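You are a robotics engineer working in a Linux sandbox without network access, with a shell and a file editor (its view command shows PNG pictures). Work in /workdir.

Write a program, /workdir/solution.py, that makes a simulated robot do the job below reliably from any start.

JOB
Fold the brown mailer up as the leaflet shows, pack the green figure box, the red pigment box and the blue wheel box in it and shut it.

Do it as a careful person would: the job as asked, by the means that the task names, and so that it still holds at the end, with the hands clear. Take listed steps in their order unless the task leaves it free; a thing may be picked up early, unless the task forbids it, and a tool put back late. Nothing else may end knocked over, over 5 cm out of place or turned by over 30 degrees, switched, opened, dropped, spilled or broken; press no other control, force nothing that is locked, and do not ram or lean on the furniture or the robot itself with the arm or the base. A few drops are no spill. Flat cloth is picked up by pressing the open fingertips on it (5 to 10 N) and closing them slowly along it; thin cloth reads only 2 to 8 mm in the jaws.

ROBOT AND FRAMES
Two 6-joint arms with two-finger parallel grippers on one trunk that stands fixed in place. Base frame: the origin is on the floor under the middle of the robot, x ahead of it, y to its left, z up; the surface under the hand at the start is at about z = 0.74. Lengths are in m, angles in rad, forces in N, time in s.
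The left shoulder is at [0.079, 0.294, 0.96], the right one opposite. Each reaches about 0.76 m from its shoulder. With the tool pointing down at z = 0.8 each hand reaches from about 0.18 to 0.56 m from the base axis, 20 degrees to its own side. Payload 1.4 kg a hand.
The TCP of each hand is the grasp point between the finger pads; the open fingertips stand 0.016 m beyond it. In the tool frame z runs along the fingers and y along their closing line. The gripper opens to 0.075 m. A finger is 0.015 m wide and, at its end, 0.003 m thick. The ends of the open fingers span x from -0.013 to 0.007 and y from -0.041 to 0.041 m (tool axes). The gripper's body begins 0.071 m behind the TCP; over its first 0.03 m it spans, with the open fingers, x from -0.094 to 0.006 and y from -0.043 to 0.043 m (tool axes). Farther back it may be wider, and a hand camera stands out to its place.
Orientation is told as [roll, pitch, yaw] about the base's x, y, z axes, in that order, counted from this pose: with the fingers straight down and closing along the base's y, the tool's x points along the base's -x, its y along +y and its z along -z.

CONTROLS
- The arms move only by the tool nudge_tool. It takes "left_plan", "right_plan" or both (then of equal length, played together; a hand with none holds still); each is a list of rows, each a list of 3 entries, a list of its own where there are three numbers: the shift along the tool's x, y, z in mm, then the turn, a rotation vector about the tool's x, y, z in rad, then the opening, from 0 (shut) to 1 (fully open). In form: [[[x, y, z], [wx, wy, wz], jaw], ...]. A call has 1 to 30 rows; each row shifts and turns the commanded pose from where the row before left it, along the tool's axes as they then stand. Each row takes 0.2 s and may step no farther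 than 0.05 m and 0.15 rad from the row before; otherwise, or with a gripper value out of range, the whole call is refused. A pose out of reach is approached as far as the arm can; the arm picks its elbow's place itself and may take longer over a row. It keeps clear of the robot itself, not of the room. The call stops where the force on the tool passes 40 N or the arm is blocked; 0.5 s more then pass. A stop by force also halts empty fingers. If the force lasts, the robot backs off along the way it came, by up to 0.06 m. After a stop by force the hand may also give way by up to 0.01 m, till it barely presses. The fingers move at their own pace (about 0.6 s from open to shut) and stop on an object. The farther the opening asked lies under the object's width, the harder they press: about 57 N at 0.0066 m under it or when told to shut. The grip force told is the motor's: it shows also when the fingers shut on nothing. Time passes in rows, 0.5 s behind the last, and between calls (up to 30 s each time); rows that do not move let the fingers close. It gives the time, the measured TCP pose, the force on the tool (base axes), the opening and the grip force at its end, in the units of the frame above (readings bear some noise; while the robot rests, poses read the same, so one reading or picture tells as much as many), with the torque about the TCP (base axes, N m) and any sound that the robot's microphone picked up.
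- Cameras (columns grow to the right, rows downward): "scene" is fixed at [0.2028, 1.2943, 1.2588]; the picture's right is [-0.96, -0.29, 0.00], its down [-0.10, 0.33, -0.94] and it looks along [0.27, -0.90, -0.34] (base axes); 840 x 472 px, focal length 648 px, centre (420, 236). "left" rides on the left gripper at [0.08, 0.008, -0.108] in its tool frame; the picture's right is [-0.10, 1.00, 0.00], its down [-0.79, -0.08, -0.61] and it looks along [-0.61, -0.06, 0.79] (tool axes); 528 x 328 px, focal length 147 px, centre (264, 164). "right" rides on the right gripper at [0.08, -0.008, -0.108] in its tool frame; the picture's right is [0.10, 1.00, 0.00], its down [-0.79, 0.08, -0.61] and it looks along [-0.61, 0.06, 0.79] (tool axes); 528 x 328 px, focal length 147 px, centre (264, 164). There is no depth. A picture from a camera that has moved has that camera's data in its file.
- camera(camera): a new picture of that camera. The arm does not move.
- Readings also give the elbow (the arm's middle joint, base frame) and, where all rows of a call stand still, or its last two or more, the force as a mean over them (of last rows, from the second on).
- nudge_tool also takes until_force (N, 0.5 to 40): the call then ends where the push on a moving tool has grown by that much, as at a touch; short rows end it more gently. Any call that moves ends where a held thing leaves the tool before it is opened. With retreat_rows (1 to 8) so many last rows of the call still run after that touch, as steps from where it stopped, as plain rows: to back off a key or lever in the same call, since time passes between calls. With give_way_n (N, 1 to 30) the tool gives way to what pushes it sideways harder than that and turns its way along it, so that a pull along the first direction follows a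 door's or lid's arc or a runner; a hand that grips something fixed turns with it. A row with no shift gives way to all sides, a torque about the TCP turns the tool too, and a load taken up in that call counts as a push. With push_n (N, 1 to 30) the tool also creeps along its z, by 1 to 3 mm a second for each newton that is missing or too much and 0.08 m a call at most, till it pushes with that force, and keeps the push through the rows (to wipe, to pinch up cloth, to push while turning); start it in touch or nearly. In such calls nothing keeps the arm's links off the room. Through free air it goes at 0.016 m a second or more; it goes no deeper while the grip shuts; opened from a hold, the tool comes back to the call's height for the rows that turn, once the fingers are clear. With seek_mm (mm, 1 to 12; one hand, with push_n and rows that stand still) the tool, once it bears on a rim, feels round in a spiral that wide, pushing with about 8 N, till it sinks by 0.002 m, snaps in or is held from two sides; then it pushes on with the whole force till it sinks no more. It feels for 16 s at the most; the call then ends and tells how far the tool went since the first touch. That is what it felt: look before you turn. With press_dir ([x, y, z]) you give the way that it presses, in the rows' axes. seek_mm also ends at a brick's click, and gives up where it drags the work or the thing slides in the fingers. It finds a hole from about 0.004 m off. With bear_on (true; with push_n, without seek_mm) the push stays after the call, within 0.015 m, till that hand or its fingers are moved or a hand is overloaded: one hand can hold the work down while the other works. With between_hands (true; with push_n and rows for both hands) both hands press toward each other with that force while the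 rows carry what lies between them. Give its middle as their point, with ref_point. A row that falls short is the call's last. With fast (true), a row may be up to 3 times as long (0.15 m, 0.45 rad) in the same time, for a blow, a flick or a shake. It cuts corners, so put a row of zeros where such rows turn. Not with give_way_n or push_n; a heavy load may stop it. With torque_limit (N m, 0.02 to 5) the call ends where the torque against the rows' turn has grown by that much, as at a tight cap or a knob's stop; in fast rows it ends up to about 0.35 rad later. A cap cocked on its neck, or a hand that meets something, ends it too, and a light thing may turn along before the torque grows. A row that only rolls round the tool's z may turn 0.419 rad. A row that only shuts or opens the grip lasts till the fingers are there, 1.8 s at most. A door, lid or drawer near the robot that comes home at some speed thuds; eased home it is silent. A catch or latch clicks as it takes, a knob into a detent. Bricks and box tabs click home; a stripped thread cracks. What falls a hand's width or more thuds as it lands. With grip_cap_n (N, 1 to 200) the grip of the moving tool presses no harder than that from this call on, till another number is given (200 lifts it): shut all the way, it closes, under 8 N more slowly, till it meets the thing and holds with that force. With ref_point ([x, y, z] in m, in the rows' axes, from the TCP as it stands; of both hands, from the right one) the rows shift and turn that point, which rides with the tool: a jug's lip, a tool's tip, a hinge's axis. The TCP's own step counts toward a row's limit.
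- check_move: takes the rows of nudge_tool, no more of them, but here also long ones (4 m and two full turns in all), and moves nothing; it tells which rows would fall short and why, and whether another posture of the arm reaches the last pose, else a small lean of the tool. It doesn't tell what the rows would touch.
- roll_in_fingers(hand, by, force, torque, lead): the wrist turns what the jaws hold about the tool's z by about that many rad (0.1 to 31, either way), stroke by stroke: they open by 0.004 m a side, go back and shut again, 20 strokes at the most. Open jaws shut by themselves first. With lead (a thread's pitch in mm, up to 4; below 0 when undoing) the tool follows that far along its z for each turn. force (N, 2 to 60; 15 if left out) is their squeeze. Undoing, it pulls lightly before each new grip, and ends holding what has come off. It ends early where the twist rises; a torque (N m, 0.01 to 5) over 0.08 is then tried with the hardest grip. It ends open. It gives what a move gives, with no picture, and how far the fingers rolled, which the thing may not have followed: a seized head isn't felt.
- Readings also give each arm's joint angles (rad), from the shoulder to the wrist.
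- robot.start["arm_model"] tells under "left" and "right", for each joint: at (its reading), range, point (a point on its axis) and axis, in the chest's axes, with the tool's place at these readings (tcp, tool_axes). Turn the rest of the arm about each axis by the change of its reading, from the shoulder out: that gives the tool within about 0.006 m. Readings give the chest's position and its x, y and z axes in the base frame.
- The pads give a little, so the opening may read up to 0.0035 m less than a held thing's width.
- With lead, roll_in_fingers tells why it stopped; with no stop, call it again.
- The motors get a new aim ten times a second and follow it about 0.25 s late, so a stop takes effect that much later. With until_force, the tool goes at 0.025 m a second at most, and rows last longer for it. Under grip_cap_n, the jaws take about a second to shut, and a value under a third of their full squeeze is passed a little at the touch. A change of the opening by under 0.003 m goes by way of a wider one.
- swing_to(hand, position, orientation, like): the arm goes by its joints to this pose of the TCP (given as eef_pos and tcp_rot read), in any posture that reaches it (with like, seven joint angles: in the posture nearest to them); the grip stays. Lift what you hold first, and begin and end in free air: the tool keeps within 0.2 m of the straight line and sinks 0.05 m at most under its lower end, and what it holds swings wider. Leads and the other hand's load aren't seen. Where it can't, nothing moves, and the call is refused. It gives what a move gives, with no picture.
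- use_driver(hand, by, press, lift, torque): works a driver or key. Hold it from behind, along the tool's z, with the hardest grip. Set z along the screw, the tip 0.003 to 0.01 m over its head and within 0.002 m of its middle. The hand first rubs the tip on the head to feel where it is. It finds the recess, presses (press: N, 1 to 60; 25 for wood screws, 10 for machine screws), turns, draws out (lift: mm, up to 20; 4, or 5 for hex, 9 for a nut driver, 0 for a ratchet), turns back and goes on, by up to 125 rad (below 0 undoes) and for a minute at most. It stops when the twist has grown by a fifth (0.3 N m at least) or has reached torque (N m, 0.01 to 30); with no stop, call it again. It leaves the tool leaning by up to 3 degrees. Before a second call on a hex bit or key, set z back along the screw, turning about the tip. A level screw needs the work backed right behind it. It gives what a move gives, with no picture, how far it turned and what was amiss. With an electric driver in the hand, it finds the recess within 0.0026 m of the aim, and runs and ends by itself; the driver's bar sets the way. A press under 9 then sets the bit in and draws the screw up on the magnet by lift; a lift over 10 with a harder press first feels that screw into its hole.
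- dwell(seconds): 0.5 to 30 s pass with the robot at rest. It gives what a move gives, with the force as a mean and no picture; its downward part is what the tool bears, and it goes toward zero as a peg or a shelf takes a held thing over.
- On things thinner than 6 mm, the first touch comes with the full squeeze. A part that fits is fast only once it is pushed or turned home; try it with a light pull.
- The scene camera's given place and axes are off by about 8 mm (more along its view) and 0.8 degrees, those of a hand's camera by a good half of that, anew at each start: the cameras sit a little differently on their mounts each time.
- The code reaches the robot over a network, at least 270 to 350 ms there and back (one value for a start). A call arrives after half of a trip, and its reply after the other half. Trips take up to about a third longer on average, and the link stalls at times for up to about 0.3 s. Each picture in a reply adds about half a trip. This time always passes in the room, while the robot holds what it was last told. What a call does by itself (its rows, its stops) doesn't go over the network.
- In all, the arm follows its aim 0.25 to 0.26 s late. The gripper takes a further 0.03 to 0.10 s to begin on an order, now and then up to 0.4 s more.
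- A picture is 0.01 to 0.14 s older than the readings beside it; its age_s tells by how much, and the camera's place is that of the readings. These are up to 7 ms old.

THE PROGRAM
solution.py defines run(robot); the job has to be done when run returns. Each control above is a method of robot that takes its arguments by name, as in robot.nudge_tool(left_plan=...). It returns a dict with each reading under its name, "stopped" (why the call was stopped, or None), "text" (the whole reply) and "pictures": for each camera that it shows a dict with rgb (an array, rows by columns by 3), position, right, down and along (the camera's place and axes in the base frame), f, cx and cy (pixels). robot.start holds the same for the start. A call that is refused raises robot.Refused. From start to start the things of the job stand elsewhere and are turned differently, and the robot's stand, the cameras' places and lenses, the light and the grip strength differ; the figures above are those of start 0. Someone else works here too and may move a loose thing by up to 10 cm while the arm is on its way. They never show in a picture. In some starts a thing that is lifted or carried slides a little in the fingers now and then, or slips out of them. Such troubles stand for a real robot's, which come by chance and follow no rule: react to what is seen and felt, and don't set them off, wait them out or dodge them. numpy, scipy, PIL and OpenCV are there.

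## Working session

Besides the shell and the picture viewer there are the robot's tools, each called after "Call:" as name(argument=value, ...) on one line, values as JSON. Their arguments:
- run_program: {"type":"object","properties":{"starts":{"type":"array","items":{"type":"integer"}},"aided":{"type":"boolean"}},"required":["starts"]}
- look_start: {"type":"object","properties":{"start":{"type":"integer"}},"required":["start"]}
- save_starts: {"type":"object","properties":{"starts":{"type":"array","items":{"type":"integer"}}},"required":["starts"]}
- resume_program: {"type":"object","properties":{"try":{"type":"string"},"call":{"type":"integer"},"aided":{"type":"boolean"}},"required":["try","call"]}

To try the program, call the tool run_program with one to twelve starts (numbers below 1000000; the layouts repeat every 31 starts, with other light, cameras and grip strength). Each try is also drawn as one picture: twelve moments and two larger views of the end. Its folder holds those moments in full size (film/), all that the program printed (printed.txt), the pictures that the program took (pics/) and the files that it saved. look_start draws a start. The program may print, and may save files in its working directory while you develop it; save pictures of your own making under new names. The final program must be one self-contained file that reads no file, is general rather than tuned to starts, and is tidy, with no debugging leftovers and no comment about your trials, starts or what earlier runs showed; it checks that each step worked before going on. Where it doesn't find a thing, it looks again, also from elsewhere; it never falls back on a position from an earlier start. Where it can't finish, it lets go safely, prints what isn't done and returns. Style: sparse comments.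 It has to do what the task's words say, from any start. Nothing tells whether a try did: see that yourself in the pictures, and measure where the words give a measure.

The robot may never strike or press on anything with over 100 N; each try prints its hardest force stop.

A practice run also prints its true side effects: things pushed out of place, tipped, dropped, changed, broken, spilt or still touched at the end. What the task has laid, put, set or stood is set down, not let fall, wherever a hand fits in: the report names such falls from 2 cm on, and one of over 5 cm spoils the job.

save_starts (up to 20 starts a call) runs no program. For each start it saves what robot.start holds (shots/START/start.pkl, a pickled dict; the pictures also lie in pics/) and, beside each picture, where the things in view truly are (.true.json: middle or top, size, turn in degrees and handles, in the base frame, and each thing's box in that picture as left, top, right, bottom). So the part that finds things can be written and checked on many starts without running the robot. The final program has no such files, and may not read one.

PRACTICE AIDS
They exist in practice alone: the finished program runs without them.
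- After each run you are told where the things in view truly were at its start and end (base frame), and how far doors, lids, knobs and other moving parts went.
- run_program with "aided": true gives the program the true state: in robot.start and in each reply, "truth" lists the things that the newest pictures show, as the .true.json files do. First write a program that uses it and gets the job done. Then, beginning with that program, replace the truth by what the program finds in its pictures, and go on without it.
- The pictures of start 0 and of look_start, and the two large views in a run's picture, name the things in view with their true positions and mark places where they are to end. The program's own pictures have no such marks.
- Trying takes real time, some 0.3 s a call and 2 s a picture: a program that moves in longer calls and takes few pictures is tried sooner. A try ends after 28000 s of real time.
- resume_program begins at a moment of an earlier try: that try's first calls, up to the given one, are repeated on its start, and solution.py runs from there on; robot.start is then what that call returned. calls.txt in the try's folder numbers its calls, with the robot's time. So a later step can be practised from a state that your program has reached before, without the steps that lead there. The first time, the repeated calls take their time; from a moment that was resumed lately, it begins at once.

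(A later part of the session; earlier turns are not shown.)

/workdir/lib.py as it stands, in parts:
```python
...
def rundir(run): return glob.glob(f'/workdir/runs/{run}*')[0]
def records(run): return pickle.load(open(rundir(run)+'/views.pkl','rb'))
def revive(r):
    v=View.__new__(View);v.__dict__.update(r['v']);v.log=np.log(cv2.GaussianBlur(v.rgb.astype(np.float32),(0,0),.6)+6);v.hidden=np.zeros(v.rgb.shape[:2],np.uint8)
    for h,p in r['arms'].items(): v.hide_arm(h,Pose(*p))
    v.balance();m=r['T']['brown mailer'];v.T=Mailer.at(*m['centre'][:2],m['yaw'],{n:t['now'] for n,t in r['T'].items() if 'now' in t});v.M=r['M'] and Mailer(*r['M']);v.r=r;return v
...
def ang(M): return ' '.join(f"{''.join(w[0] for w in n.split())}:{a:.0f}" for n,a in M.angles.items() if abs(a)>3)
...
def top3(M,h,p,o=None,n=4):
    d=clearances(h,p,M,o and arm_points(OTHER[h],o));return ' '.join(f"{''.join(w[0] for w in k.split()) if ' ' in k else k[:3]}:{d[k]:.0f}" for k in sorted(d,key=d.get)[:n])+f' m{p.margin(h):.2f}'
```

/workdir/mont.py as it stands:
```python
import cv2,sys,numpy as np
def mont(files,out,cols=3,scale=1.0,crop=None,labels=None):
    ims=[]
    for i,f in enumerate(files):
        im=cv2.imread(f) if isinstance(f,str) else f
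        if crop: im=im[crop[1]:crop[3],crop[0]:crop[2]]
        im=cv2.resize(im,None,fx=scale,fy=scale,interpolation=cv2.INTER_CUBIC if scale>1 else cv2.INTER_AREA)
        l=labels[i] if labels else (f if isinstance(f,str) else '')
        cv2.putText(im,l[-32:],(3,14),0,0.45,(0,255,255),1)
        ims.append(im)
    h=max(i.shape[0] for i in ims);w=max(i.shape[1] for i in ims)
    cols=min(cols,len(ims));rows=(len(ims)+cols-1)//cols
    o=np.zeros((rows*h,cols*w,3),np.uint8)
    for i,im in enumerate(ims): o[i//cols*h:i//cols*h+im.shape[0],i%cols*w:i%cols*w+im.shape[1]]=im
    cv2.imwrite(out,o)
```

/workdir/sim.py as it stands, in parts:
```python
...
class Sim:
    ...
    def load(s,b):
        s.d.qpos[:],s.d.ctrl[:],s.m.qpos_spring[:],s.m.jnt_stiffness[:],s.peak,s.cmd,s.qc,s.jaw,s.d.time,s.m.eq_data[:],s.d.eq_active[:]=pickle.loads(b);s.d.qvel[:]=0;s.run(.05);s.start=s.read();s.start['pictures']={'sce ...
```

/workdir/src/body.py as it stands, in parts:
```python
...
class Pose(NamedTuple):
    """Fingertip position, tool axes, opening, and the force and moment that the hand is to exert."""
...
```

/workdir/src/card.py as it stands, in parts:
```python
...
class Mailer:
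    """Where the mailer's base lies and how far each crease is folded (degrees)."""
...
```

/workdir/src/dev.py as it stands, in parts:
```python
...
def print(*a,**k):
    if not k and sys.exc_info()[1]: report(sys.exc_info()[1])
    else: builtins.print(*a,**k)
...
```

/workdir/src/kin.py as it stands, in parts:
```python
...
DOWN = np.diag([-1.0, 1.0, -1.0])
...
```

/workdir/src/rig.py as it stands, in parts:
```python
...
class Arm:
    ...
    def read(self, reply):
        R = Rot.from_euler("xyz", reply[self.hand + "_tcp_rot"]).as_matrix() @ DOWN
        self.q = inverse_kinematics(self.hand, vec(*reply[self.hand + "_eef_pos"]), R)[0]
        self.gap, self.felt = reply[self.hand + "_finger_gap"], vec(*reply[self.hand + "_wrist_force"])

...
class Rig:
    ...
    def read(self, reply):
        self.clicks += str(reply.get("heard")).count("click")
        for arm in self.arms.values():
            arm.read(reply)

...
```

Call:
run_program(starts=[167,170,172,173,174,175,176,177,178,179], aided=true)

```text
start 167: the program ran to its end; ended at 1706 s after 765 calls; force stops 0; side effects: none; picture: runs/142_start167/film.png
truly, at the start (base frame, m): brown mailer middle [0.484, 0.221, 0.741], turned 61.0 degrees; green figure box middle [0.332, -0.22, 0.748], turned 78.0 degrees; brown mailer inside top [0.481, 0.223, 0.743], turned 61.0 degrees; red pigment box middle [0.32, -0.04, 0.748], turned 157.0 degrees; blue wheel box middle [0.544, -0.147, 0.748], turned 93.0 degrees; brown mailer left back ear middle [0.338, 0.156, 0.741], turned to 0.0 degrees (shut 90.0, open 0.0); brown mailer left lid wing middle [0.256, 0.211, 0.741], turned to 0.0 degrees (shut 90.0, open 0.0); brown mailer back wall middle [0.398, 0.269, 0.741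], turned to -0.0 degrees (shut 90.0, open 0.0); brown mailer left outer wall middle [0.416, 0.099, 0.741], turned to 0.0 degrees (shut 90.0, open 0.0); brown mailer left inner wall middle [0.378, 0.03, 0.741], turned to 0.0 degrees (shut 90.0, open 0.0); brown mailer left wall top middle [0.397, 0.064, 0.741], turned to 0.0 degrees (shut 90.0, open 0.0); brown mailer lid middle [0.314, 0.315, 0.741], turned to -0.0 degrees (shut 90.0, open 0.0); brown mailer left front ear middle [0.507, 0.063, 0.741], turned to -0.0 degrees (shut 90.0, open 0.0); brown mailer tuck flap middle [0.233, 0.36, 0.741], turned to -0.0 degrees (shut 90.0, open 0.0); brown mailer front wall middle [0.57, 0.174, 0.741], turned to 0.0 degrees (shut 90.0, open 0.0); brown mailer right back ear middle [0.462, 0.38, 0.741], turned to 0.0 degrees (shut 90.0, open 0.0)
truly, at the end (base frame, m): brown mailer right wall top middle [0.424, -0.09, 0.815], turned to 88.4 degrees (shut 90.0, open 0.0); brown mailer right outer wall middle [0.424, -0.094, 0.778], turned to 89.6 degrees (shut 90.0, open 0.0); brown mailer right lid wing middle [0.425, -0.082, 0.785], turned to 89.2 degrees (shut 90.0, open 0.0); brown mailer right inner wall middle [0.424, -0.086, 0.779], turned to 91.0 degrees (shut 90.0, open 0.0); brown mailer left wall top middle [0.416, 0.11, 0.815], turned to 87.8 degrees (shut 90.0, open 0.0); brown mailer lid middle [0.42, 0.01, 0.812], turned to 91.1 degrees (shut 90.0, open 0.0); brown mailer left outer wall middle [0.416, 0.113, 0.778], turned to 89.6 degrees (shut 90.0, open 0.0); brown mailer left lid wing middle [0.417, 0.102, 0.785], turned to 89.2 degrees (shut 90.0, open 0.0); brown mailer left inner wall middle [0.416, 0.106, 0.779], turned to 91.6 degrees (shut 90.0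, open 0.0); brown mailer front wall middle [0.358, 0.007, 0.778], turned to 89.3 degrees (shut 90.0, open 0.0); brown mailer tuck flap middle [0.361, 0.007, 0.777], turned to 88.5 degrees (shut 90.0, open 0.0)
truly, parts that move: brown mailer left back ear turns from 90 (shut) to 0 (open) degrees: 0 at the start, -11.7 to 121.5 on the way, 89.5 at the end; brown mailer left lid wing turns from 90 (shut) to 0 (open) degrees: 0 at the start, 0 to 89.2 on the way, 89.2 at the end; brown mailer back wall turns from 90 (shut) to 0 (open) degrees: -0 at the start, -0.2 to 148.6 on the way, 91 at the end; brown mailer left outer wall turns from 90 (shut) to 0 (open) degrees: 0 at the start, -0.2 to 90.1 on the way, 89.6 at the end; brown mailer left inner wall turns from 90 (shut) to 0 (open) degrees: 0 at the start, -0.1 to 111 on the way, 91.6 at the end; brown mailer left wall top turns from 90 (shut) to 0 (open) degrees: 0 at the start, -0.3 to 90.4 on the way, 87.8 at the end; brown mailer lid turns from 90 (shut) to 0 (open) degrees: -0 at the start, -60.2 to 96.3 on the way, 91.1 at the end; brown mailer left front ear turns from 90 (shut) to 0 (open) degrees: -0 at the start, -0 to 168.4 on the way, 89.5 at the end

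start 170: the program ran to its end; ended at 1216 s after 505 calls; force stops 0; side effects: none; picture: runs/142_start170/film.png
truly, at the start (base frame, m): brown mailer middle [0.331, 0.085, 0.741], turned -91.0 degrees; green figure box middle [0.295, -0.243, 0.748], turned 88.0 degrees; brown mailer inside top [0.335, 0.085, 0.743], turned -91.0 degrees; red pigment box middle [0.463, -0.302, 0.748], turned 167.0 degrees; blue wheel box middle [0.529, -0.156, 0.748], turned 33.0 degrees; brown mailer front wall middle [0.233, 0.088, 0.741], turned to 0.0 degrees (shut 90.0, open 0.0); brown mailer back wall middle [0.429, 0.083, 0.741], turned to -0.0 degrees (shut 90.0, open 0.0); brown mailer left outer wall middle [0.334, 0.225, 0.741], turned to 0.0 degrees (shut 90.0, open 0.0); brown mailer left front ear middle [0.237, 0.215, 0.741], turned to -0.0 degrees (shut 90.0, open 0.0); brown mailer left back ear middle [0.431, 0.211, 0.741], turned to 0.0 degrees (shut 90.0, open 0.0); brown mailer right outer wall middle [0.328, -0.055, 0.741], turned to 0.0 degrees (shut 90.0, open 0.0); brown mailer right inner wall middle [0.326, -0.134, 0.741], turned to 0.0 degrees (shut 90.0, open 0.0); brown mailer left wall top middle [0.335, 0.265, 0.741], turned to 0.0 degrees (shut 90.0, open 0.0); brown mailer right front ear middle [0.231, -0.04, 0.741], turned to -0.0 degrees (shut 90.0, open 0.0); brown mailer right wall top middle [0.327, -0.094, 0.741], turned to 0.0 degrees (shut 90.0, open 0.0); brown mailer right back ear middle [0.425, -0.045, 0.741], turned to 0.0 degrees (shut 90.0, open 0.0)
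truly, at the end (base frame, m): brown mailer right wall top middle [0.407, -0.102, 0.815], turned to 88.8 degrees (shut 90.0, open 0.0); brown mailer right outer wall middle [0.406, -0.105, 0.778], turned to 89.6 degrees (shut 90.0, open 0.0); brown mailer right lid wing middle [0.408, -0.094, 0.785], turned to 89.2 degrees (shut 90.0, open 0.0); brown mailer right inner wall middle [0.407, -0.098, 0.779], turned to 90.6 degrees (shut 90.0, open 0.0); brown mailer left wall top middle [0.411, 0.099, 0.815], turned to 84.3 degrees (shut 90.0, open 0.0); brown mailer left outer wall middle [0.411, 0.102, 0.778], turned to 89.7 degrees (shut 90.0, open 0.0); brown mailer lid middle [0.409, -0.001, 0.812], turned to 91.1 degrees (shut 90.0, open 0.0); brown mailer left lid wing middle [0.412, 0.091, 0.785], turned to 89.2 degrees (shut 90.0, open 0.0); brown mailer left inner wall middle [0.411, 0.095, 0.779], turned to 95.1 degrees (shut 90.0, open 0.0); brown mailer front wall middle [0.347, 0.0, 0.778], turned to 89.3 degrees (shut 90.0, open 0.0)
truly, parts that move: brown mailer front wall turns from 90 (shut) to 0 (open) degrees: 0 at the start, 0 to 94 on the way, 89.3 at the end; brown mailer back wall turns from 90 (shut) to 0 (open) degrees: -0 at the start, -0 to 148.5 on the way, 91 at the end; brown mailer left outer wall turns from 90 (shut) to 0 (open) degrees: 0 at the start, -0.1 to 90.3 on the way, 89.7 at the end; brown mailer left front ear turns from 90 (shut) to 0 (open) degrees: -0 at the start, -0 to 167.7 on the way, 89.6 at the end; brown mailer left back ear turns from 90 (shut) to 0 (open) degrees: 0 at the start, -11.9 to 119.4 on the way, 89.5 at the end; brown mailer right outer wall turns from 90 (shut) to 0 (open) degrees: 0 at the start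, 0 to 90.1 on the way, 89.6 at the end; brown mailer right inner wall turns from 90 (shut) to 0 (open) degrees: 0 at the start, 0 to 102.7 on the way, 90.6 at the end; brown mailer left wall top turns from 90 (shut) to 0 (open) degrees: 0 at the start, 0 to 90.5 on the way, 84.3 at the end

start 172: the program ran to its end; ended at 1573 s after 651 calls; force stops 0; side effects: none; picture: runs/142_start172/film.png
truly, at the start (base frame, m): brown mailer middle [0.352, 0.31, 0.741], turned -109.0 degrees; green figure box middle [0.452, 0.054, 0.748], turned 165.0 degrees; brown mailer inside top [0.356, 0.308, 0.743], turned -109.0 degrees; red pigment box middle [0.491, -0.234, 0.748], turned 4.0 degrees; blue wheel box middle [0.55, -0.087, 0.748], turned -33.0 degrees; brown mailer back wall middle [0.445, 0.278, 0.741], turned to -0.0 degrees (shut 90.0, open 0.0); brown mailer front wall middle [0.259, 0.341, 0.741], turned to 0.0 degrees (shut 90.0, open 0.0); brown mailer right outer wall middle [0.307, 0.177, 0.741], turned to 0.0 degrees (shut 90.0, open 0.0); brown mailer right back ear middle [0.403, 0.158, 0.741], turned to 0.0 degrees (shut 90.0, open 0.0); brown mailer left outer wall middle [0.397, 0.442, 0.741], turned to 0.0 degrees (shut 90.0, open 0.0); brown mailer left back ear middle [0.484, 0.399, 0.741], turned to 0.0 degrees (shut 90.0, open 0.0); brown mailer lid middle [0.536, 0.247, 0.741], turned to -0.0 degrees (shut 90.0, open 0.0); brown mailer right front ear middle [0.219, 0.22, 0.741], turned to -0.0 degrees (shut 90.0, open 0.0); brown mailer right wall top middle [0.294, 0.139, 0.741], turned to 0.0 degrees (shut 90.0, open 0.0); brown mailer left front ear middle [0.301, 0.461, 0.741], turned to -0.0 degrees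 (shut 90.0, open 0.0); brown mailer left wall top middle [0.41, 0.48, 0.741], turned to 0.0 degrees (shut 90.0, open 0.0)
truly, at the end (base frame, m): brown mailer right wall top middle [0.419, -0.087, 0.815], turned to 84.1 degrees (shut 90.0, open 0.0); brown mailer right outer wall middle [0.419, -0.09, 0.778], turned to 89.7 degrees (shut 90.0, open 0.0); brown mailer right inner wall middle [0.419, -0.083, 0.779], turned to 95.3 degrees (shut 90.0, open 0.0); brown mailer left wall top middle [0.415, 0.113, 0.815], turned to 82.8 degrees (shut 90.0, open 0.0); brown mailer left outer wall middle [0.415, 0.117, 0.778], turned to 89.7 degrees (shut 90.0, open 0.0); brown mailer left lid wing middle [0.416, 0.106, 0.785], turned to 89.2 degrees (shut 90.0, open 0.0); brown mailer lid middle [0.417, 0.013, 0.812], turned to 91.1 degrees (shut 90.0, open 0.0); brown mailer left inner wall middle [0.415, 0.11, 0.779], turned to 96.6 degrees (shut 90.0, open 0.0); brown mailer front wall middle [0.355, 0.012, 0.778], turned to 89.3 degrees (shut 90.0, open 0.0)
truly, parts that move: brown mailer back wall turns from 90 (shut) to 0 (open) degrees: -0 at the start, -0 to 148 on the way, 91 at the end; brown mailer front wall turns from 90 (shut) to 0 (open) degrees: 0 at the start, 0 to 94.2 on the way, 89.3 at the end; brown mailer right outer wall turns from 90 (shut) to 0 (open) degrees: 0 at the start, 0 to 90.3 on the way, 89.7 at the end; brown mailer right back ear turns from 90 (shut) to 0 (open) degrees: 0 at the start, -27.8 to 90 on the way, 89.6 at the end; brown mailer left outer wall turns from 90 (shut) to 0 (open) degrees: 0 at the start, -0.2 to 90.3 on the way, 89.7 at the end; brown mailer left back ear turns from 90 (shut) to 0 (open) degrees: 0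 at the start, -11.1 to 119.5 on the way, 89.5 at the end; brown mailer lid turns from 90 (shut) to 0 (open) degrees: -0 at the start, -58.5 to 95.9 on the way, 91.1 at the end; brown mailer right front ear turns from 90 (shut) to 0 (open) degrees: -0 at the start, -0 to 167 on the way, 89.6 at the end

start 173: the program ran to its end; ended at 1183 s after 502 calls; force stops 0; side effects: none; picture: runs/142_start173/film.png
truly, at the start (base frame, m): brown mailer middle [0.407, 0.125, 0.741], turned -76.0 degrees; green figure box middle [0.35, -0.336, 0.748], turned 32.0 degrees; brown mailer inside top [0.41, 0.126, 0.743], turned -76.0 degrees; red pigment box middle [0.553, -0.177, 0.748], turned 48.0 degrees; blue wheel box middle [0.476, -0.298, 0.748], turned -15.0 degrees; brown mailer front wall middle [0.312, 0.102, 0.741], turned to 0.0 degrees (shut 90.0, open 0.0); brown mailer right inner wall middle [0.459, -0.088, 0.741], turned to 0.0 degrees (shut 90.0, open 0.0); brown mailer right front ear middle [0.343, -0.022, 0.741], turned to -0.0 degrees (shut 90.0, open 0.0); brown mailer right wall top middle [0.449, -0.05, 0.741], turned to 0.0 degrees (shut 90.0, open 0.0); brown mailer left front ear middle [0.282, 0.226, 0.741], turned to -0.0 degrees (shut 90.0, open 0.0); brown mailer right outer wall middle [0.44, -0.011, 0.741], turned to 0.0 degrees (shut 90.0, open 0.0); brown mailer left outer wall middle [0.373, 0.261, 0.741], turned to 0.0 degrees (shut 90.0, open 0.0); brown mailer back wall middle [0.502, 0.148, 0.741], turned to -0.0 degrees (shut 90.0, open 0.0); brown mailer left wall top middle [0.364, 0.3, 0.741], turned to 0.0 degrees (shut 90.0, open 0.0); brown mailer right back ear middle [0.531, 0.024, 0.741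], turned to 0.0 degrees (shut 90.0, open 0.0); brown mailer left inner wall middle [0.355, 0.338, 0.741], turned to 0.0 degrees (shut 90.0, open 0.0)
truly, at the end (base frame, m): brown mailer right wall top middle [0.411, -0.102, 0.815], turned to 89.4 degrees (shut 90.0, open 0.0); brown mailer right outer wall middle [0.411, -0.105, 0.778], turned to 89.6 degrees (shut 90.0, open 0.0); brown mailer right inner wall middle [0.411, -0.098, 0.779], turned to 90.0 degrees (shut 90.0, open 0.0); brown mailer left wall top middle [0.416, 0.099, 0.815], turned to 89.0 degrees (shut 90.0, open 0.0); brown mailer left outer wall middle [0.416, 0.102, 0.778], turned to 89.6 degrees (shut 90.0, open 0.0); brown mailer lid middle [0.414, -0.001, 0.812], turned to 91.1 degrees (shut 90.0, open 0.0); brown mailer left lid wing middle [0.417, 0.091, 0.785], turned to 89.2 degrees (shut 90.0, open 0.0); brown mailer left inner wall middle [0.415, 0.095, 0.779], turned to 90.4 degrees (shut 90.0, open 0.0); brown mailer front wall middle [0.352, 0.0, 0.778], turned to 89.3 degrees (shut 90.0, open 0.0)
truly, parts that move: brown mailer front wall turns from 90 (shut) to 0 (open) degrees: 0 at the start, 0 to 93.3 on the way, 89.3 at the end; brown mailer right inner wall turns from 90 (shut) to 0 (open) degrees: 0 at the start, 0 to 108.9 on the way, 90 at the end; brown mailer right front ear turns from 90 (shut) to 0 (open) degrees: -0 at the start, -0 to 169 on the way, 89.6 at the end; brown mailer right wall top turns from 90 (shut) to 0 (open) degrees: 0 at the start, 0 to 98.8 on the way, 89.4 at the end; brown mailer left front ear turns from 90 (shut) to 0 (open) degrees: -0 at the start, -0 to 169.2 on the way, 89.6 at the end; brown mailer right outer wall turns from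 90 (shut) to 0 (open) degrees: 0 at the start, 0 to 90.3 on the way, 89.6 at the end; brown mailer left outer wall turns from 90 (shut) to 0 (open) degrees: 0 at the start, -0.1 to 90.3 on the way, 89.6 at the end; brown mailer back wall turns from 90 (shut) to 0 (open) degrees: -0 at the start, -0.1 to 147.5 on the way, 91 at the end

start 174: the program ran to its end; ended at 1259 s after 512 calls; force stops 0; side effects: none; picture: runs/142_start174/film.png
truly, at the start (base frame, m): brown mailer middle [0.36, 0.139, 0.741], turned -102.0 degrees; green figure box middle [0.52, -0.138, 0.748], turned 83.0 degrees; brown mailer inside top [0.364, 0.138, 0.743], turned -102.0 degrees; red pigment box middle [0.424, -0.199, 0.748], turned -90.0 degrees; blue wheel box middle [0.563, -0.333, 0.748], turned 3.0 degrees; brown mailer right inner wall middle [0.315, -0.075, 0.741], turned to 0.0 degrees (shut 90.0, open 0.0); brown mailer right wall top middle [0.323, -0.037, 0.741], turned to 0.0 degrees (shut 90.0, open 0.0); brown mailer right outer wall middle [0.332, 0.002, 0.741], turned to 0.0 degrees (shut 90.0, open 0.0); brown mailer right front ear middle [0.239, 0.034, 0.741], turned to -0.0 degrees (shut 90.0, open 0.0); brown mailer front wall middle [0.265, 0.159, 0.741], turned to 0.0 degrees (shut 90.0, open 0.0); brown mailer right back ear middle [0.429, -0.005, 0.741], turned to 0.0 degrees (shut 90.0, open 0.0); brown mailer back wall middle [0.456, 0.119, 0.741], turned to -0.0 degrees (shut 90.0, open 0.0); brown mailer left front ear middle [0.292, 0.284, 0.741], turned to -0.0 degrees (shut 90.0, open 0.0); brown mailer right lid wing middle [0.526, -0.017, 0.741], turned to 0.0 degrees (shut 90.0, open 0.0); brown mailer left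 outer wall middle [0.389, 0.276, 0.741], turned to 0.0 degrees (shut 90.0, open 0.0); brown mailer left wall top middle [0.397, 0.315, 0.741], turned to 0.0 degrees (shut 90.0, open 0.0)
truly, at the end (base frame, m): brown mailer right wall top middle [0.422, -0.107, 0.815], turned to 89.1 degrees (shut 90.0, open 0.0); brown mailer right outer wall middle [0.422, -0.111, 0.778], turned to 89.6 degrees (shut 90.0, open 0.0); brown mailer right inner wall middle [0.422, -0.104, 0.779], turned to 90.3 degrees (shut 90.0, open 0.0); brown mailer left wall top middle [0.43, 0.093, 0.815], turned to 87.5 degrees (shut 90.0, open 0.0); brown mailer left outer wall middle [0.43, 0.096, 0.778], turned to 89.6 degrees (shut 90.0, open 0.0); brown mailer lid middle [0.426, -0.007, 0.812], turned to 91.0 degrees (shut 90.0, open 0.0); brown mailer left lid wing middle [0.431, 0.085, 0.785], turned to 89.2 degrees (shut 90.0, open 0.0); brown mailer left inner wall middle [0.43, 0.089, 0.779], turned to 91.9 degrees (shut 90.0, open 0.0); brown mailer front wall middle [0.364, -0.005, 0.778], turned to 89.3 degrees (shut 90.0, open 0.0); brown mailer tuck flap middle [0.367, -0.005, 0.777], turned to 88.6 degrees (shut 90.0, open 0.0)
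truly, parts that move: brown mailer right inner wall turns from 90 (shut) to 0 (open) degrees: 0 at the start, 0 to 102.7 on the way, 90.3 at the end; brown mailer right wall top turns from 90 (shut) to 0 (open) degrees: 0 at the start, 0 to 98 on the way, 89.1 at the end; brown mailer right outer wall turns from 90 (shut) to 0 (open) degrees: 0 at the start, 0 to 89.9 on the way, 89.6 at the end; brown mailer right front ear turns from 90 (shut) to 0 (open) degrees: -0 at the start, -0 to 169.7 on the way, 89.6 at the end; brown mailer front wall turns from 90 (shut) to 0 (open) degrees: 0 at the start, 0 to 94.2 on the way, 89.3 at the end; brown mailer right back ear turns from 90 (shut) to 0 (open) degrees: 0 at the start, -29.6 to 94.4 on the way, 89.6 at the end; brown mailer back wall turns from 90 (shut) to 0 (open) degrees: -0 at the start, -0 to 148.7 on the way, 91 at the end; brown mailer left front ear turns from 90 (shut) to 0 (open) degrees: -0 at the start, -0 to 165.1 on the way, 89.6 at the end

start 175: the program ran to its end; ended at 1206 s after 505 calls; force stops 0; side effects: none; picture: runs/142_start175/film.png
truly, at the start (base frame, m): brown mailer middle [0.358, 0.223, 0.741], turned -98.0 degrees; green figure box middle [0.555, -0.284, 0.748], turned 132.0 degrees; brown mailer inside top [0.362, 0.223, 0.743], turned -98.0 degrees; red pigment box middle [0.691, -0.257, 0.748], turned 48.0 degrees; blue wheel box middle [0.301, -0.092, 0.748], turned -89.0 degrees; brown mailer right outer wall middle [0.339, 0.084, 0.741], turned to 0.0 degrees (shut 90.0, open 0.0); brown mailer right front ear middle [0.245, 0.11, 0.741], turned to -0.0 degrees (shut 90.0, open 0.0); brown mailer right wall top middle [0.334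, 0.045, 0.741], turned to 0.0 degrees (shut 90.0, open 0.0); brown mailer right inner wall middle [0.328, 0.006, 0.741], turned to 0.0 degrees (shut 90.0, open 0.0); brown mailer front wall middle [0.261, 0.237, 0.741], turned to 0.0 degrees (shut 90.0, open 0.0); brown mailer right back ear middle [0.436, 0.083, 0.741], turned to 0.0 degrees (shut 90.0, open 0.0); brown mailer back wall middle [0.455, 0.21, 0.741], turned to -0.0 degrees (shut 90.0, open 0.0); brown mailer right lid wing middle [0.535, 0.078, 0.741], turned to 0.0 degrees (shut 90.0, open 0.0); brown mailer left front ear middle [0.28, 0.363, 0.741], turned to -0.0 degrees (shut 90.0, open 0.0); brown mailer left outer wall middle [0.377, 0.362, 0.741], turned to 0.0 degrees (shut 90.0, open 0.0); brown mailer lid middle [0.551, 0.196, 0.741], turned to -0.0 degrees (shut 90.0, open 0.0)
truly, at the end (base frame, m): brown mailer right wall top middle [0.419, -0.103, 0.815], turned to 88.8 degrees (shut 90.0, open 0.0); brown mailer right outer wall middle [0.419, -0.107, 0.778], turned to 89.6 degrees (shut 90.0, open 0.0); brown mailer right inner wall middle [0.419, -0.099, 0.779], turned to 90.6 degrees (shut 90.0, open 0.0); brown mailer left wall top middle [0.418, 0.097, 0.815], turned to 87.4 degrees (shut 90.0, open 0.0); brown mailer lid middle [0.419, -0.003, 0.812], turned to 91.1 degrees (shut 90.0, open 0.0); brown mailer left outer wall middle [0.418, 0.1, 0.778], turned to 89.6 degrees (shut 90.0, open 0.0); brown mailer left lid wing middle [0.42, 0.089, 0.785], turned to 89.2 degrees (shut 90.0, open 0.0); brown mailer left inner wall middle [0.418, 0.093, 0.779], turned to 92.1 degrees (shut 90.0, open 0.0); brown mailer front wall middle [0.357, -0.003, 0.778], turned to 89.3 degrees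 (shut 90.0, open 0.0)
truly, parts that move: brown mailer right outer wall turns from 90 (shut) to 0 (open) degrees: 0 at the start, 0 to 90 on the way, 89.6 at the end; brown mailer right front ear turns from 90 (shut) to 0 (open) degrees: -0 at the start, -0 to 167.4 on the way, 89.5 at the end; brown mailer right wall top turns from 90 (shut) to 0 (open) degrees: 0 at the start, 0 to 90.7 on the way, 88.8 at the end; brown mailer right inner wall turns from 90 (shut) to 0 (open) degrees: 0 at the start, 0 to 104.5 on the way, 90.6 at the end; brown mailer front wall turns from 90 (shut) to 0 (open) degrees: 0 at the start, 0 to 94.2 on the way, 89.3 at the end; brown mailer right back ear turns from 90 (shut) to 0 (open) degrees: 0 at the start, -28.1 to 96 on the way, 89.6 at the end; brown mailer back wall turns from 90 (shut) to 0 (open) degrees: -0 at the start, -0 to 148.1 on the way, 91 at the end; brown mailer right lid wing turns from 90 (shut) to 0 (open) degrees: 0 at the start, -11.1 to 98.8 on the way, 89.2 at the end

start 176: the program ran to its end; ended at 1331 s after 543 calls; force stops 1, the hardest at 40 N; side effects: none; picture: runs/142_start176/film.png
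truly, at the start (base frame, m): brown mailer middle [0.433, 0.253, 0.741], turned -86.0 degrees; green figure box middle [0.36, -0.09, 0.748], turned -18.0 degrees; brown mailer inside top [0.437, 0.253, 0.743], turned -86.0 degrees; red pigment box middle [0.724, -0.081, 0.748], turned 67.0 degrees; blue wheel box middle [0.598, -0.004, 0.748], turned -85.0 degrees; brown mailer front wall middle [0.335, 0.246, 0.741], turned to 0.0 degrees (shut 90.0, open 0.0); brown mailer right front ear middle [0.346, 0.118, 0.741], turned to -0.0 degrees (shut 90.0, open 0.0); brown mailer right outer wall middle [0.443, 0.113, 0.741], turned to 0.0 degrees (shut 90.0, open 0.0); brown mailer left front ear middle [0.327, 0.373, 0.741], turned to -0.0 degrees (shut 90.0, open 0.0); brown mailer right inner wall middle [0.449, 0.034, 0.741], turned to 0.0 degrees (shut 90.0, open 0.0); brown mailer right wall top middle [0.446, 0.073, 0.741], turned to 0.0 degrees (shut 90.0, open 0.0); brown mailer left outer wall middle [0.423, 0.392, 0.741], turned to 0.0 degrees (shut 90.0, open 0.0); brown mailer back wall middle [0.531, 0.26, 0.741], turned to -0.0 degrees (shut 90.0, open 0.0); brown mailer right back ear middle [0.538, 0.132, 0.741], turned to 0.0 degrees (shut 90.0, open 0.0); brown mailer left wall top middle [0.42, 0.432, 0.741], turned to 0.0 degrees (shut 90.0, open 0.0); brown mailer left back ear middle [0.52, 0.387, 0.741], turned to 0.0 degrees (shut 90.0, open 0.0)
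truly, at the end (base frame, m): brown mailer right wall top middle [0.42, -0.1, 0.815], turned to 88.6 degrees (shut 90.0, open 0.0); brown mailer right outer wall middle [0.42, -0.103, 0.778], turned to 89.6 degrees (shut 90.0, open 0.0); brown mailer right inner wall middle [0.419, -0.096, 0.779], turned to 90.9 degrees (shut 90.0, open 0.0); brown mailer left wall top middle [0.417, 0.1, 0.815], turned to 86.6 degrees (shut 90.0, open 0.0); brown mailer left outer wall middle [0.417, 0.104, 0.778], turned to 89.6 degrees (shut 90.0, open 0.0); brown mailer lid middle [0.419, 0.0, 0.812], turned to 91.1 degrees (shut 90.0, open 0.0); brown mailer left lid wing middle [0.418, 0.093, 0.785], turned to 89.2 degrees (shut 90.0, open 0.0); brown mailer left inner wall middle [0.417, 0.097, 0.779], turned to 92.8 degrees (shut 90.0, open 0.0); brown mailer front wall middle [0.356, -0.001, 0.778], turned to 89.3 degrees (shut 90.0, open 0.0)
truly, parts that move: brown mailer front wall turns from 90 (shut) to 0 (open) degrees: 0 at the start, 0 to 93.9 on the way, 89.3 at the end; brown mailer right front ear turns from 90 (shut) to 0 (open) degrees: -0 at the start, -0 to 168.1 on the way, 89.6 at the end; brown mailer right outer wall turns from 90 (shut) to 0 (open) degrees: 0 at the start, -0.1 to 89.9 on the way, 89.6 at the end; brown mailer left front ear turns from 90 (shut) to 0 (open) degrees: -0 at the start, -0 to 165.5 on the way, 89.6 at the end; brown mailer right inner wall turns from 90 (shut) to 0 (open) degrees: 0 at the start, 0 to 108.3 on the way, 90.9 at the end; brown mailer right wall top turns from 90 (shut) to 0 (open) degrees: 0 at the start, -0.4 to 98.3 on the way, 88.6 at the end; brown mailer left outer wall turns from 90 (shut) to 0 (open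) degrees: 0 at the start, -0.1 to 90.3 on the way, 89.6 at the end; brown mailer back wall turns from 90 (shut) to 0 (open) degrees: -0 at the start, -0.1 to 147.4 on the way, 91 at the end

start 177: the program ran to its end; ended at 1225 s after 522 calls; force stops 0; side effects: none; picture: runs/142_start177/film.png
truly, at the start (base frame, m): brown mailer middle [0.312, 0.254, 0.741], turned -76.0 degrees; green figure box middle [0.289, -0.174, 0.748], turned -166.0 degrees; brown mailer inside top [0.316, 0.255, 0.743], turned -76.0 degrees; red pigment box middle [0.491, -0.006, 0.748], turned -97.0 degrees; blue wheel box middle [0.471, -0.116, 0.748], turned 28.0 degrees; brown mailer right inner wall middle [0.366, 0.042, 0.741], turned to 0.0 degrees (shut 90.0, open 0.0); brown mailer right wall top middle [0.357, 0.08, 0.741], turned to 0.0 degrees (shut 90.0, open 0.0); brown mailer front wall middle [0.217, 0.229, 0.741], turned to 0.0 degrees (shut 90.0, open 0.0); brown mailer right front ear middle [0.25, 0.106, 0.741], turned to -0.0 degrees (shut 90.0, open 0.0); brown mailer right outer wall middle [0.347, 0.118, 0.741], turned to 0.0 degrees (shut 90.0, open 0.0); brown mailer back wall middle [0.407, 0.278, 0.741], turned to -0.0 degrees (shut 90.0, open 0.0); brown mailer right back ear middle [0.437, 0.154, 0.741], turned to 0.0 degrees (shut 90.0, open 0.0); brown mailer left front ear middle [0.186, 0.353, 0.741], turned to -0.0 degrees (shut 90.0, open 0.0); brown mailer left outer wall middle [0.277, 0.389, 0.741], turned to 0.0 degrees (shut 90.0, open 0.0); brown mailer left back ear middle [0.374, 0.401, 0.741], turned to 0.0 degrees (shut 90.0, open 0.0); brown mailer left wall top middle [0.267, 0.428, 0.741], turned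 to 0.0 degrees (shut 90.0, open 0.0)
truly, at the end (base frame, m): brown mailer right wall top middle [0.423, -0.112, 0.815], turned to 88.3 degrees (shut 90.0, open 0.0); brown mailer right outer wall middle [0.423, -0.115, 0.778], turned to 89.6 degrees (shut 90.0, open 0.0); brown mailer right inner wall middle [0.423, -0.108, 0.779], turned to 91.2 degrees (shut 90.0, open 0.0); brown mailer left wall top middle [0.431, 0.088, 0.815], turned to 87.5 degrees (shut 90.0, open 0.0); brown mailer lid middle [0.427, -0.012, 0.812], turned to 91.1 degrees (shut 90.0, open 0.0); brown mailer left outer wall middle [0.431, 0.092, 0.778], turned to 89.6 degrees (shut 90.0, open 0.0); brown mailer left lid wing middle [0.432, 0.081, 0.785], turned to 89.2 degrees (shut 90.0, open 0.0); brown mailer left inner wall middle [0.431, 0.085, 0.779], turned to 91.9 degrees (shut 90.0, open 0.0); brown mailer front wall middle [0.365, -0.009, 0.778], turned to 89.3 degrees (shut 90.0, open 0.0)
truly, parts that move: brown mailer right inner wall turns from 90 (shut) to 0 (open) degrees: 0 at the start, 0 to 104.8 on the way, 91.2 at the end; brown mailer right wall top turns from 90 (shut) to 0 (open) degrees: 0 at the start, -0.3 to 89.8 on the way, 88.3 at the end; brown mailer front wall turns from 90 (shut) to 0 (open) degrees: 0 at the start, -0.9 to 94.6 on the way, 89.3 at the end; brown mailer right front ear turns from 90 (shut) to 0 (open) degrees: -0 at the start, -0 to 168.4 on the way, 89.5 at the end; brown mailer right outer wall turns from 90 (shut) to 0 (open) degrees: 0 at the start, -0.1 to 90.2 on the way, 89.6 at the end; brown mailer back wall turns from 90 (shut) to 0 (open) degrees: -0 at the start, -0.1 to 148.6 on the way, 91 at the end; brown mailer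 right back ear turns from 90 (shut) to 0 (open) degrees: 0 at the start, -29.4 to 89.8 on the way, 89.6 at the end; brown mailer left front ear turns from 90 (shut) to 0 (open) degrees: -0 at the start, -0 to 166.6 on the way, 89.5 at the end

start 178: the program ran to its end; ended at 1409 s after 580 calls; force stops 0; side effects: none; picture: runs/142_start178/film.png
truly, at the start (base frame, m): brown mailer middle [0.464, 0.271, 0.741], turned -92.0 degrees; green figure box middle [0.59, -0.211, 0.748], turned 144.0 degrees; brown mailer inside top [0.468, 0.271, 0.743], turned -92.0 degrees; red pigment box middle [0.468, -0.083, 0.748], turned -7.0 degrees; blue wheel box middle [0.719, -0.093, 0.748], turned -29.0 degrees; brown mailer right front ear middle [0.362, 0.147, 0.741], turned to -0.0 degrees (shut 90.0, open 0.0); brown mailer front wall middle [0.366, 0.275, 0.741], turned to 0.0 degrees (shut 90.0, open 0.0); brown mailer right outer wall middle [0.459, 0.131, 0.741], turned to 0.0 degrees (shut 90.0, open 0.0); brown mailer right inner wall middle [0.456, 0.052, 0.741], turned to 0.0 degrees (shut 90.0, open 0.0); brown mailer right wall top middle [0.457, 0.091, 0.741], turned to 0.0 degrees (shut 90.0, open 0.0); brown mailer left front ear middle [0.372, 0.402, 0.741], turned to -0.0 degrees (shut 90.0, open 0.0); brown mailer right back ear middle [0.556, 0.14, 0.741], turned to 0.0 degrees (shut 90.0, open 0.0); brown mailer back wall middle [0.562, 0.268, 0.741], turned to -0.0 degrees (shut 90.0, open 0.0); brown mailer left outer wall middle [0.469, 0.411, 0.741], turned to 0.0 degrees (shut 90.0, open 0.0); brown mailer left wall top middle [0.47, 0.451, 0.741], turned to 0.0 degrees (shut 90.0, open 0.0); brown mailer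 left back ear middle [0.565, 0.395, 0.741], turned to 0.0 degrees (shut 90.0, open 0.0)
truly, at the end (base frame, m): brown mailer right wall top middle [0.415, -0.113, 0.815], turned to 88.7 degrees (shut 90.0, open 0.0); brown mailer right outer wall middle [0.415, -0.116, 0.778], turned to 89.6 degrees (shut 90.0, open 0.0); brown mailer right lid wing middle [0.418, -0.105, 0.785], turned to 89.2 degrees (shut 90.0, open 0.0); brown mailer right inner wall middle [0.416, -0.109, 0.779], turned to 90.8 degrees (shut 90.0, open 0.0); brown mailer left wall top middle [0.422, 0.088, 0.815], turned to 87.6 degrees (shut 90.0, open 0.0); brown mailer lid middle [0.42, -0.013, 0.812], turned to 91.9 degrees (shut 90.0, open 0.0); brown mailer left outer wall middle [0.422, 0.091, 0.778], turned to 89.6 degrees (shut 90.0, open 0.0); brown mailer left lid wing middle [0.424, 0.08, 0.785], turned to 89.2 degrees (shut 90.0, open 0.0); brown mailer left inner wall middle [0.422, 0.084, 0.779], turned to 91.8 degrees (shut 90.0, open 0.0); brown mailer front wall middle [0.357, -0.011, 0.778], turned to 90.1 degrees (shut 90.0, open 0.0)
truly, parts that move: brown mailer right front ear turns from 90 (shut) to 0 (open) degrees: -0 at the start, -0 to 166.8 on the way, 89.5 at the end; brown mailer front wall turns from 90 (shut) to 0 (open) degrees: 0 at the start, 0 to 94.1 on the way, 90.1 at the end; brown mailer right outer wall turns from 90 (shut) to 0 (open) degrees: 0 at the start, -0.1 to 90 on the way, 89.6 at the end; brown mailer right inner wall turns from 90 (shut) to 0 (open) degrees: 0 at the start, 0 to 110.1 on the way, 90.8 at the end; brown mailer right wall top turns from 90 (shut) to 0 (open) degrees: 0 at the start, -0.2 to 98.1 on the way, 88.7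 at the end; brown mailer left front ear turns from 90 (shut) to 0 (open) degrees: -0 at the start, -0 to 167.9 on the way, 89.6 at the end; brown mailer right back ear turns from 90 (shut) to 0 (open) degrees: 0 at the start, -30.2 to 92.3 on the way, 89.6 at the end; brown mailer back wall turns from 90 (shut) to 0 (open) degrees: -0 at the start, -0.1 to 148.8 on the way, 90.3 at the end

start 179: the program ran to its end; ended at 1277 s after 540 calls; force stops 0; side effects: none; picture: runs/142_start179/film.png
truly, at the start (base frame, m): brown mailer middle [0.441, 0.189, 0.741], turned -103.0 degrees; green figure box middle [0.339, -0.196, 0.748], turned -14.0 degrees; brown mailer inside top [0.445, 0.188, 0.743], turned -103.0 degrees; red pigment box middle [0.528, -0.259, 0.748], turned -118.0 degrees; blue wheel box middle [0.561, -0.109, 0.748], turned 110.0 degrees; brown mailer right front ear middle [0.319, 0.085, 0.741], turned to -0.0 degrees (shut 90.0, open 0.0); brown mailer front wall middle [0.345, 0.21, 0.741], turned to 0.0 degrees (shut 90.0, open 0.0); brown mailer right outer wall middle [0.411, 0.052, 0.741], turned to 0.0 degrees (shut 90.0, open 0.0); brown mailer right wall top middle [0.402, 0.013, 0.741], turned to 0.0 degrees (shut 90.0, open 0.0); brown mailer right inner wall middle [0.393, -0.025, 0.741], turned to 0.0 degrees (shut 90.0, open 0.0); brown mailer right back ear middle [0.508, 0.043, 0.741], turned to 0.0 degrees (shut 90.0, open 0.0); brown mailer back wall middle [0.537, 0.168, 0.741], turned to -0.0 degrees (shut 90.0, open 0.0); brown mailer left front ear middle [0.374, 0.334, 0.741], turned to -0.0 degrees (shut 90.0, open 0.0); brown mailer left outer wall middle [0.471, 0.326, 0.741],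 turned to 0.0 degrees (shut 90.0, open 0.0); brown mailer right lid wing middle [0.605, 0.03, 0.741], turned to 0.0 degrees (shut 90.0, open 0.0); brown mailer left wall top middle [0.48, 0.365, 0.741], turned to 0.0 degrees (shut 90.0, open 0.0)
truly, at the end (base frame, m): brown mailer right wall top middle [0.425, -0.096, 0.815], turned to 89.4 degrees (shut 90.0, open 0.0); brown mailer right outer wall middle [0.425, -0.1, 0.778], turned to 89.6 degrees (shut 90.0, open 0.0); brown mailer right inner wall middle [0.425, -0.092, 0.779], turned to 90.0 degrees (shut 90.0, open 0.0); brown mailer left wall top middle [0.425, 0.104, 0.815], turned to 87.5 degrees (shut 90.0, open 0.0); brown mailer lid middle [0.425, 0.004, 0.812], turned to 91.2 degrees (shut 90.0, open 0.0); brown mailer left outer wall middle [0.425, 0.108, 0.778], turned to 89.6 degrees (shut 90.0, open 0.0); brown mailer left lid wing middle [0.426, 0.096, 0.785], turned to 89.2 degrees (shut 90.0, open 0.0); brown mailer left inner wall middle [0.425, 0.1, 0.779], turned to 92.0 degrees (shut 90.0, open 0.0); brown mailer front wall middle [0.363, 0.004, 0.778], turned to 89.4 degrees (shut 90.0, open 0.0)
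truly, parts that move: brown mailer right front ear turns from 90 (shut) to 0 (open) degrees: -0 at the start, -0 to 165.4 on the way, 89.6 at the end; brown mailer front wall turns from 90 (shut) to 0 (open) degrees: 0 at the start, -0.7 to 93.9 on the way, 89.4 at the end; brown mailer right outer wall turns from 90 (shut) to 0 (open) degrees: 0 at the start, 0 to 90.2 on the way, 89.6 at the end; brown mailer right wall top turns from 90 (shut) to 0 (open) degrees: 0 at the start, 0 to 98.3 on the way, 89.4 at the end; brown mailer right inner wall turns from 90 (shut) to 0 (open) degrees: 0 at the start, 0 to 101.6 on the way, 90 at the end; brown mailer right back ear turns from 90 (shut) to 0 (open) degrees: 0 at the start, -28.1 to 89.7 on the way, 89.6 at the end; brown mailer back wall turns from 90 (shut) to 0 (open) degrees: -0 at the start, -0.1 to 148.1 on the way, 91 at the end; brown mailer left front ear turns from 90 (shut) to 0 (open) degrees: -0 at the start, -0 to 167.8 on the way, 89.6 at the end
```

```bash
cd /workdir && for d in runs/142*; do echo $d drags $(grep -E '^drag' $d/log.txt | grep -cE ',[67][0-9] e') $(grep -E '^## 9|^TROUBLE|FAILED|Error|crack|thud' $d/log.txt | cut -c1-130); done
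```

```text
runs/142_start167 drags 15 ## 9 420,10,-88 fw:89 bw:91 l:91 tf:88
runs/142_start170 drags 2 ## 9 409,-1,-91 fw:89 bw:91 l:91 tf:88
runs/142_start172 drags 3 TROUBLE 418 a pose is out of the right arm's reach pack_box TROUBLE 476 a pose is out of the right arm's reach pack_box ## 9 417,13,-89 fw:89 bw:91 l:91 tf:89
runs/142_start173 drags 3 ## 9 413,-1,-91 fw:89 bw:91 l:91 tf:88 rlw:89
runs/142_start174 drags 2 TXT heard: thud ## 9 426,-7,-92 fw:89 bw:91 l:91 tf:89
runs/142_start175 drags 2 ## 9 418,-3,-90 fw:89 bw:91 l:91 tf:88
runs/142_start176 drags 2 TROUBLE 90 stopped in row 3 (right hand): the force on the tool passed its limit at 40 N (the reading drag TXT heard: thud ## 9 418,0,-89 fw:89 bw:91 l:91 tf:88
runs/142_start177 drags 3 ## 9 427,-12,-92 fw:89 bw:91 l:91 tf:88
runs/142_start178 drags 5 ## 9 419,-13,-92 fw:90 bw:90 l:92 tf:88
runs/142_start179 drags 3 ## 9 425,4,-90 fw:89 bw:91 l:91 tf:88
```

```bash
cd /workdir; grep -B5 -A1 -m1 TROUBLE runs/142_start172/log.txt | cut -c1-170; grep -B9 -m1 TROUBLE runs/142_start176/log.txt | cut -c1-150; for s in 174 176; do grep -B1 -A2 thud runs/142_start$s/log.txt | cut -c1-150; done
```

```text
pick_box R235,248,50 e2,-3,-5 F-0,-0,-1 g54 GRE:574,-316,792,-178,1
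pack_box R225,39,68 e-0,-1,-2 F1,-0,0 g54 M:394,0,-122,0 GRE:378,-233,809,-110,1
pack_box R18,-9,94 e3,1,-3 F2,-0,-1 g54 l:-26 M:425,181,-126,0 GRE:404,-24,834,-110,1
 est-true 4.6,-3.3,-1.1 l-6 rlw-9 s0.71
pack_box R185,106,94 e3,2,-3 F2,0,-1 g54 
TROUBLE 418 a pose is out of the right arm's reach pack_box
## t 425,181,-126 l:-26
## 1 433,253,-86
== 2 75 t176.4
drag L-221,30,7 e-1,-0,3 F0,-0,10 R219,28,2 e-1,-2,-2 F1,2,10 
drag L-209,34,6 e-4,-2,2 F-4,-3,8 R234,16,4 e-1,3,-0 F-2,2,6 M:431,248,-87,0
drag L-195,40,6 e-7,-4,2 F-3,-2,7 R248,-1,4 e-1,3,0 F-2,5,6 M:429,241,-89,0
drag L-179,46,6 e-7,-4,2 F-4,-1,6 R261,-18,4 e-1,3,-0 F-3,4,7 M:427,232,-91,0
drag L-161,52,6 e-7,-4,2 F-3,-1,7 R274,-36,4 e-1,3,-0 F-1,3,6 M:424,223,-93,0
 TXT stopped in row 3 (right hand): the force on the tool passed its limit at 40 N (the readings are from after the stop); the commanded pose is now t
drag L-155,54,6 e0,0,0 F-1,1,2 R286,-52,0 e0,0,0 F0,-0,-0 M:426,217,-94,0
TROUBLE 90 stopped in row 3 (right hand): the force on the tool passed its limit at 40 N (the reading drag
pick_box R315,47,56 e2,-2,1 F-1,0,-2 g50 RED:347,-332,802,-2,0
 TXT heard: thud
 TXT stopped in row 13 (right hand): the held thing left the tool; the commanded pose is now the measured one
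pack_box L-272,-162,237 e0,-1,-3 F1,-1,0 R227,40,69 e2,-0,-1 F1,-0,0 g41 RED:345,-310,748,20,0
pick_box R277,146,53 e3,-2,-2 F0,-1,-2 g45 BLU:456,-329,800,-180,0
 TXT heard: thud
 TXT stopped in row 15 (right hand): the held thing left the tool; the commanded pose is now the measured one
pack_box L-275,-163,239 e-0,0,-1 F0,0,1 R225,41,69 e0,1,-1 F-0,1,0 g37 BLU:412,-289,748,-150,0
```

```bash
cd /workdir && awk '/^== 7/,/^== 8/' runs/142_start172/log.txt | grep -vE '^(release|close_on)' | cut -c1-140 | head -48; cat > t1.py <<'E'
exec(open('lib.py').read())
R=records('142_start172');C=pickle.load(open(rundir('142_start172')+'/calls.pkl','rb'))
r=[r for r in R if r['n']<414][-1];M=Mailer(*r['M']);print(r['n'],M.place*(1e3,1e3,1),ang(M));v=revive(r);print(v.T.place*(1e3,1e3,1),ang(v.T))
for n,rr,aims in C:
    if 409<=n<=415:
        p=Pose(*aims['right']);print(n,p.tip*1e3,Rot.from_matrix(p.R@DOWN).as_euler('xyz',degrees=True),top3(M,'right',p),'|',top3(v.T,'right',p,n=2))
E
python t1.py
```

```text
== 7 386 t909.0
 est-true 2.9,-4.5,-1.2 l-6 s0.72
 est-true 3.4,-2.6,-1.4 l-6 s0.73
carry_to L-59,7,41 e-2,1,-1 F-1,0,1 g8.6 M:414,-11,-109,0
hold_side L-102,2,43 e-2,2,1 F-1,-1,12 g8.6 
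 est-true 3.4,-8.8,-1.1 l-6 rlw-5 s0.73
pick_box R235,248,50 e2,-3,-5 F-0,-0,-1 g54 GRE:574,-316,792,-178,1
pack_box R225,39,68 e-0,-1,-2 F1,-0,0 g54 M:394,0,-122,0 GRE:378,-233,809,-110,1
pack_box R18,-9,94 e3,1,-3 F2,-0,-1 g54 l:-26 M:425,181,-126,0 GRE:404,-24,834,-110,1
 est-true 4.6,-3.3,-1.1 l-6 rlw-9 s0.71
pack_box R185,106,94 e3,2,-3 F2,0,-1 g54 
TROUBLE 418 a pose is out of the right arm's reach pack_box
## t 425,181,-126 l:-26
put_box_back R323,415,52 e3,0,-3 F1,-3,-1 g54 M:439,183,-120,0 GRE:576,-319,796,-179,0
put_box_back R322,416,3 e2,1,-2 F1,-2,-1 g75 GRE:578,-319,748,-179,0
== take_stock 426 t1012.5
 est-true 4.1,-6.2,-0.7 l-7 tf+10 s0.77
 est-true 8.3,-5.7,-0.4 l-6 s0.77
 est-true 4.6,-8.5,-0.7 l-7 s0.76
 est-true 9.1,-5.1,-0.6 l-5 s0.75
 est-true 6.7,-4.0,-1.3 l-5 s0.74
carry_to L82,55,44 e-8,0,2 F-3,-1,5 g8.8 M:411,-5,-111,0
hold_side L-106,3,46 e-6,3,4 F-2,-0,12 g8.8 
 est-true 2.2,-9.2,-1.2 l-6 rlw-5 s0.71
pick_box R237,261,51 e0,-2,-4 F-1,-0,-0 g54 GRE:574,-320,795,-179,0
pack_box R222,45,70 e-3,5,0 F1,0,3 g54 l:-30 rlw:6 M:397,9,-122,0 GRE:375,-228,813,-111,2
pack_box R18,-10,95 e3,0,-2 F2,-1,-0 g54 l:-26 rlw:11 M:418,187,-123,0 GRE:399,-20,836,-111,1
 est-true 5.0,-5.3,-1.4 l-6 rlw-10 s0.72
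pack_box R188,97,95 e3,1,-2 F2,-1,-0 g54 
TROUBLE 476 a pose is out of the right arm's reach pack_box
## t 419,188,-123
put_box_back R347,410,50 e4,-0,-5 F0,-0,-0 g54 M:425,195,-120,0 GRE:574,-322,794,-179,1
put_box_back R347,410,3 e3,-0,-2 F1,-0,-0 g75 GRE:576,-323,748,-179,0
== take_stock+ 484 t1148.5
 est-true 5.5,-6.7,-0.9 l-8 tf+11 s0.79
 est-true 8.8,-6.4,-0.8 l-6 s0.78
 est-true 4.8,-9.2,-0.9 l-7 s0.77
 est-true 9.0,-5.7,-0.8 l-5 s0.74
 est-true 7.4,-4.3,-1.5 s0.74
carry_to L86,73,43 e-6,0,1 F-1,-1,3 g8.6 M:411,-6,-110,0
hold_side L-105,3,45 e-5,3,3 F-2,-3,14 g8.8 
 est-true 2.5,-9.0,-1.8 l-6 s0.72
pick_box R243,258,49 e2,-3,-6 F0,0,-2 g54 GRE:573,-325,796,-179,1
pack_box R223,38,68 e-2,-2,-2 F-0,0,-0 g54 GRE:371,-226,813,-111,0
pack_box R16,-11,96 e1,-1,-1 F2,-2,-2 g54 GRE:398,-17,840,-111,1
 est-true 0.2,-4.4,-1.6 l-6 s0.68
pack_box R16,-0,103 e1,2,-2 F-0,0,-0 g62 GRE:403,-14,751,-110,0
pick_box R317,61,53 e0,-2,-2 F-0,-1,-2 g50 RED:357,-320,800,1,0
411 [ 417.4  -19.8 -111.1] fw:84 bw:88 l:-35 lfe:90 lbe:90 low:90 lwt:82 liw:98 rfe:90 rbe:90 rlw:4 row:90 rwt:82 riw:97
[ 414.  -11. -110.] fw:84 bw:84 l:-29 lfe:90 lbe:90 low:90 lwt:84 liw:95 rfe:90 rbe:90 rlw:9 row:90 rwt:84 riw:95
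410 [ 569.1 -324.8  810. ] [ -0. -10.  -1.] roo:38 tab:69 rlw:89 lid:116 m0.24 | roo:38 tab:69 m0.24
412 [ 567.3 -328.   795. ] [  0. -10.  -0.] roo:51 tab:54 rlw:95 lid:113 m0.31 | roo:51 tab:54 m0.31
413 [ 383.8 -245.4  862.2] [ 0.  -9.8 66.3] rlw:44 roo:55 lid:71 tf:75 m0.67 | rlw:45 roo:55 m0.67
414 [ 373.8 -244.1  810. ] [  0.  -10.   68.9] rlw:20 roo:55 lid:60 tf:66 m0.88 | rlw:18 roo:55 m0.88
415 [402.7 -30.2 837. ] [ -0.  -10.   68.9] fw:41 lid:53 bw:53 riw:78 m0.61 | fw:46 lid:53 m0.61
```

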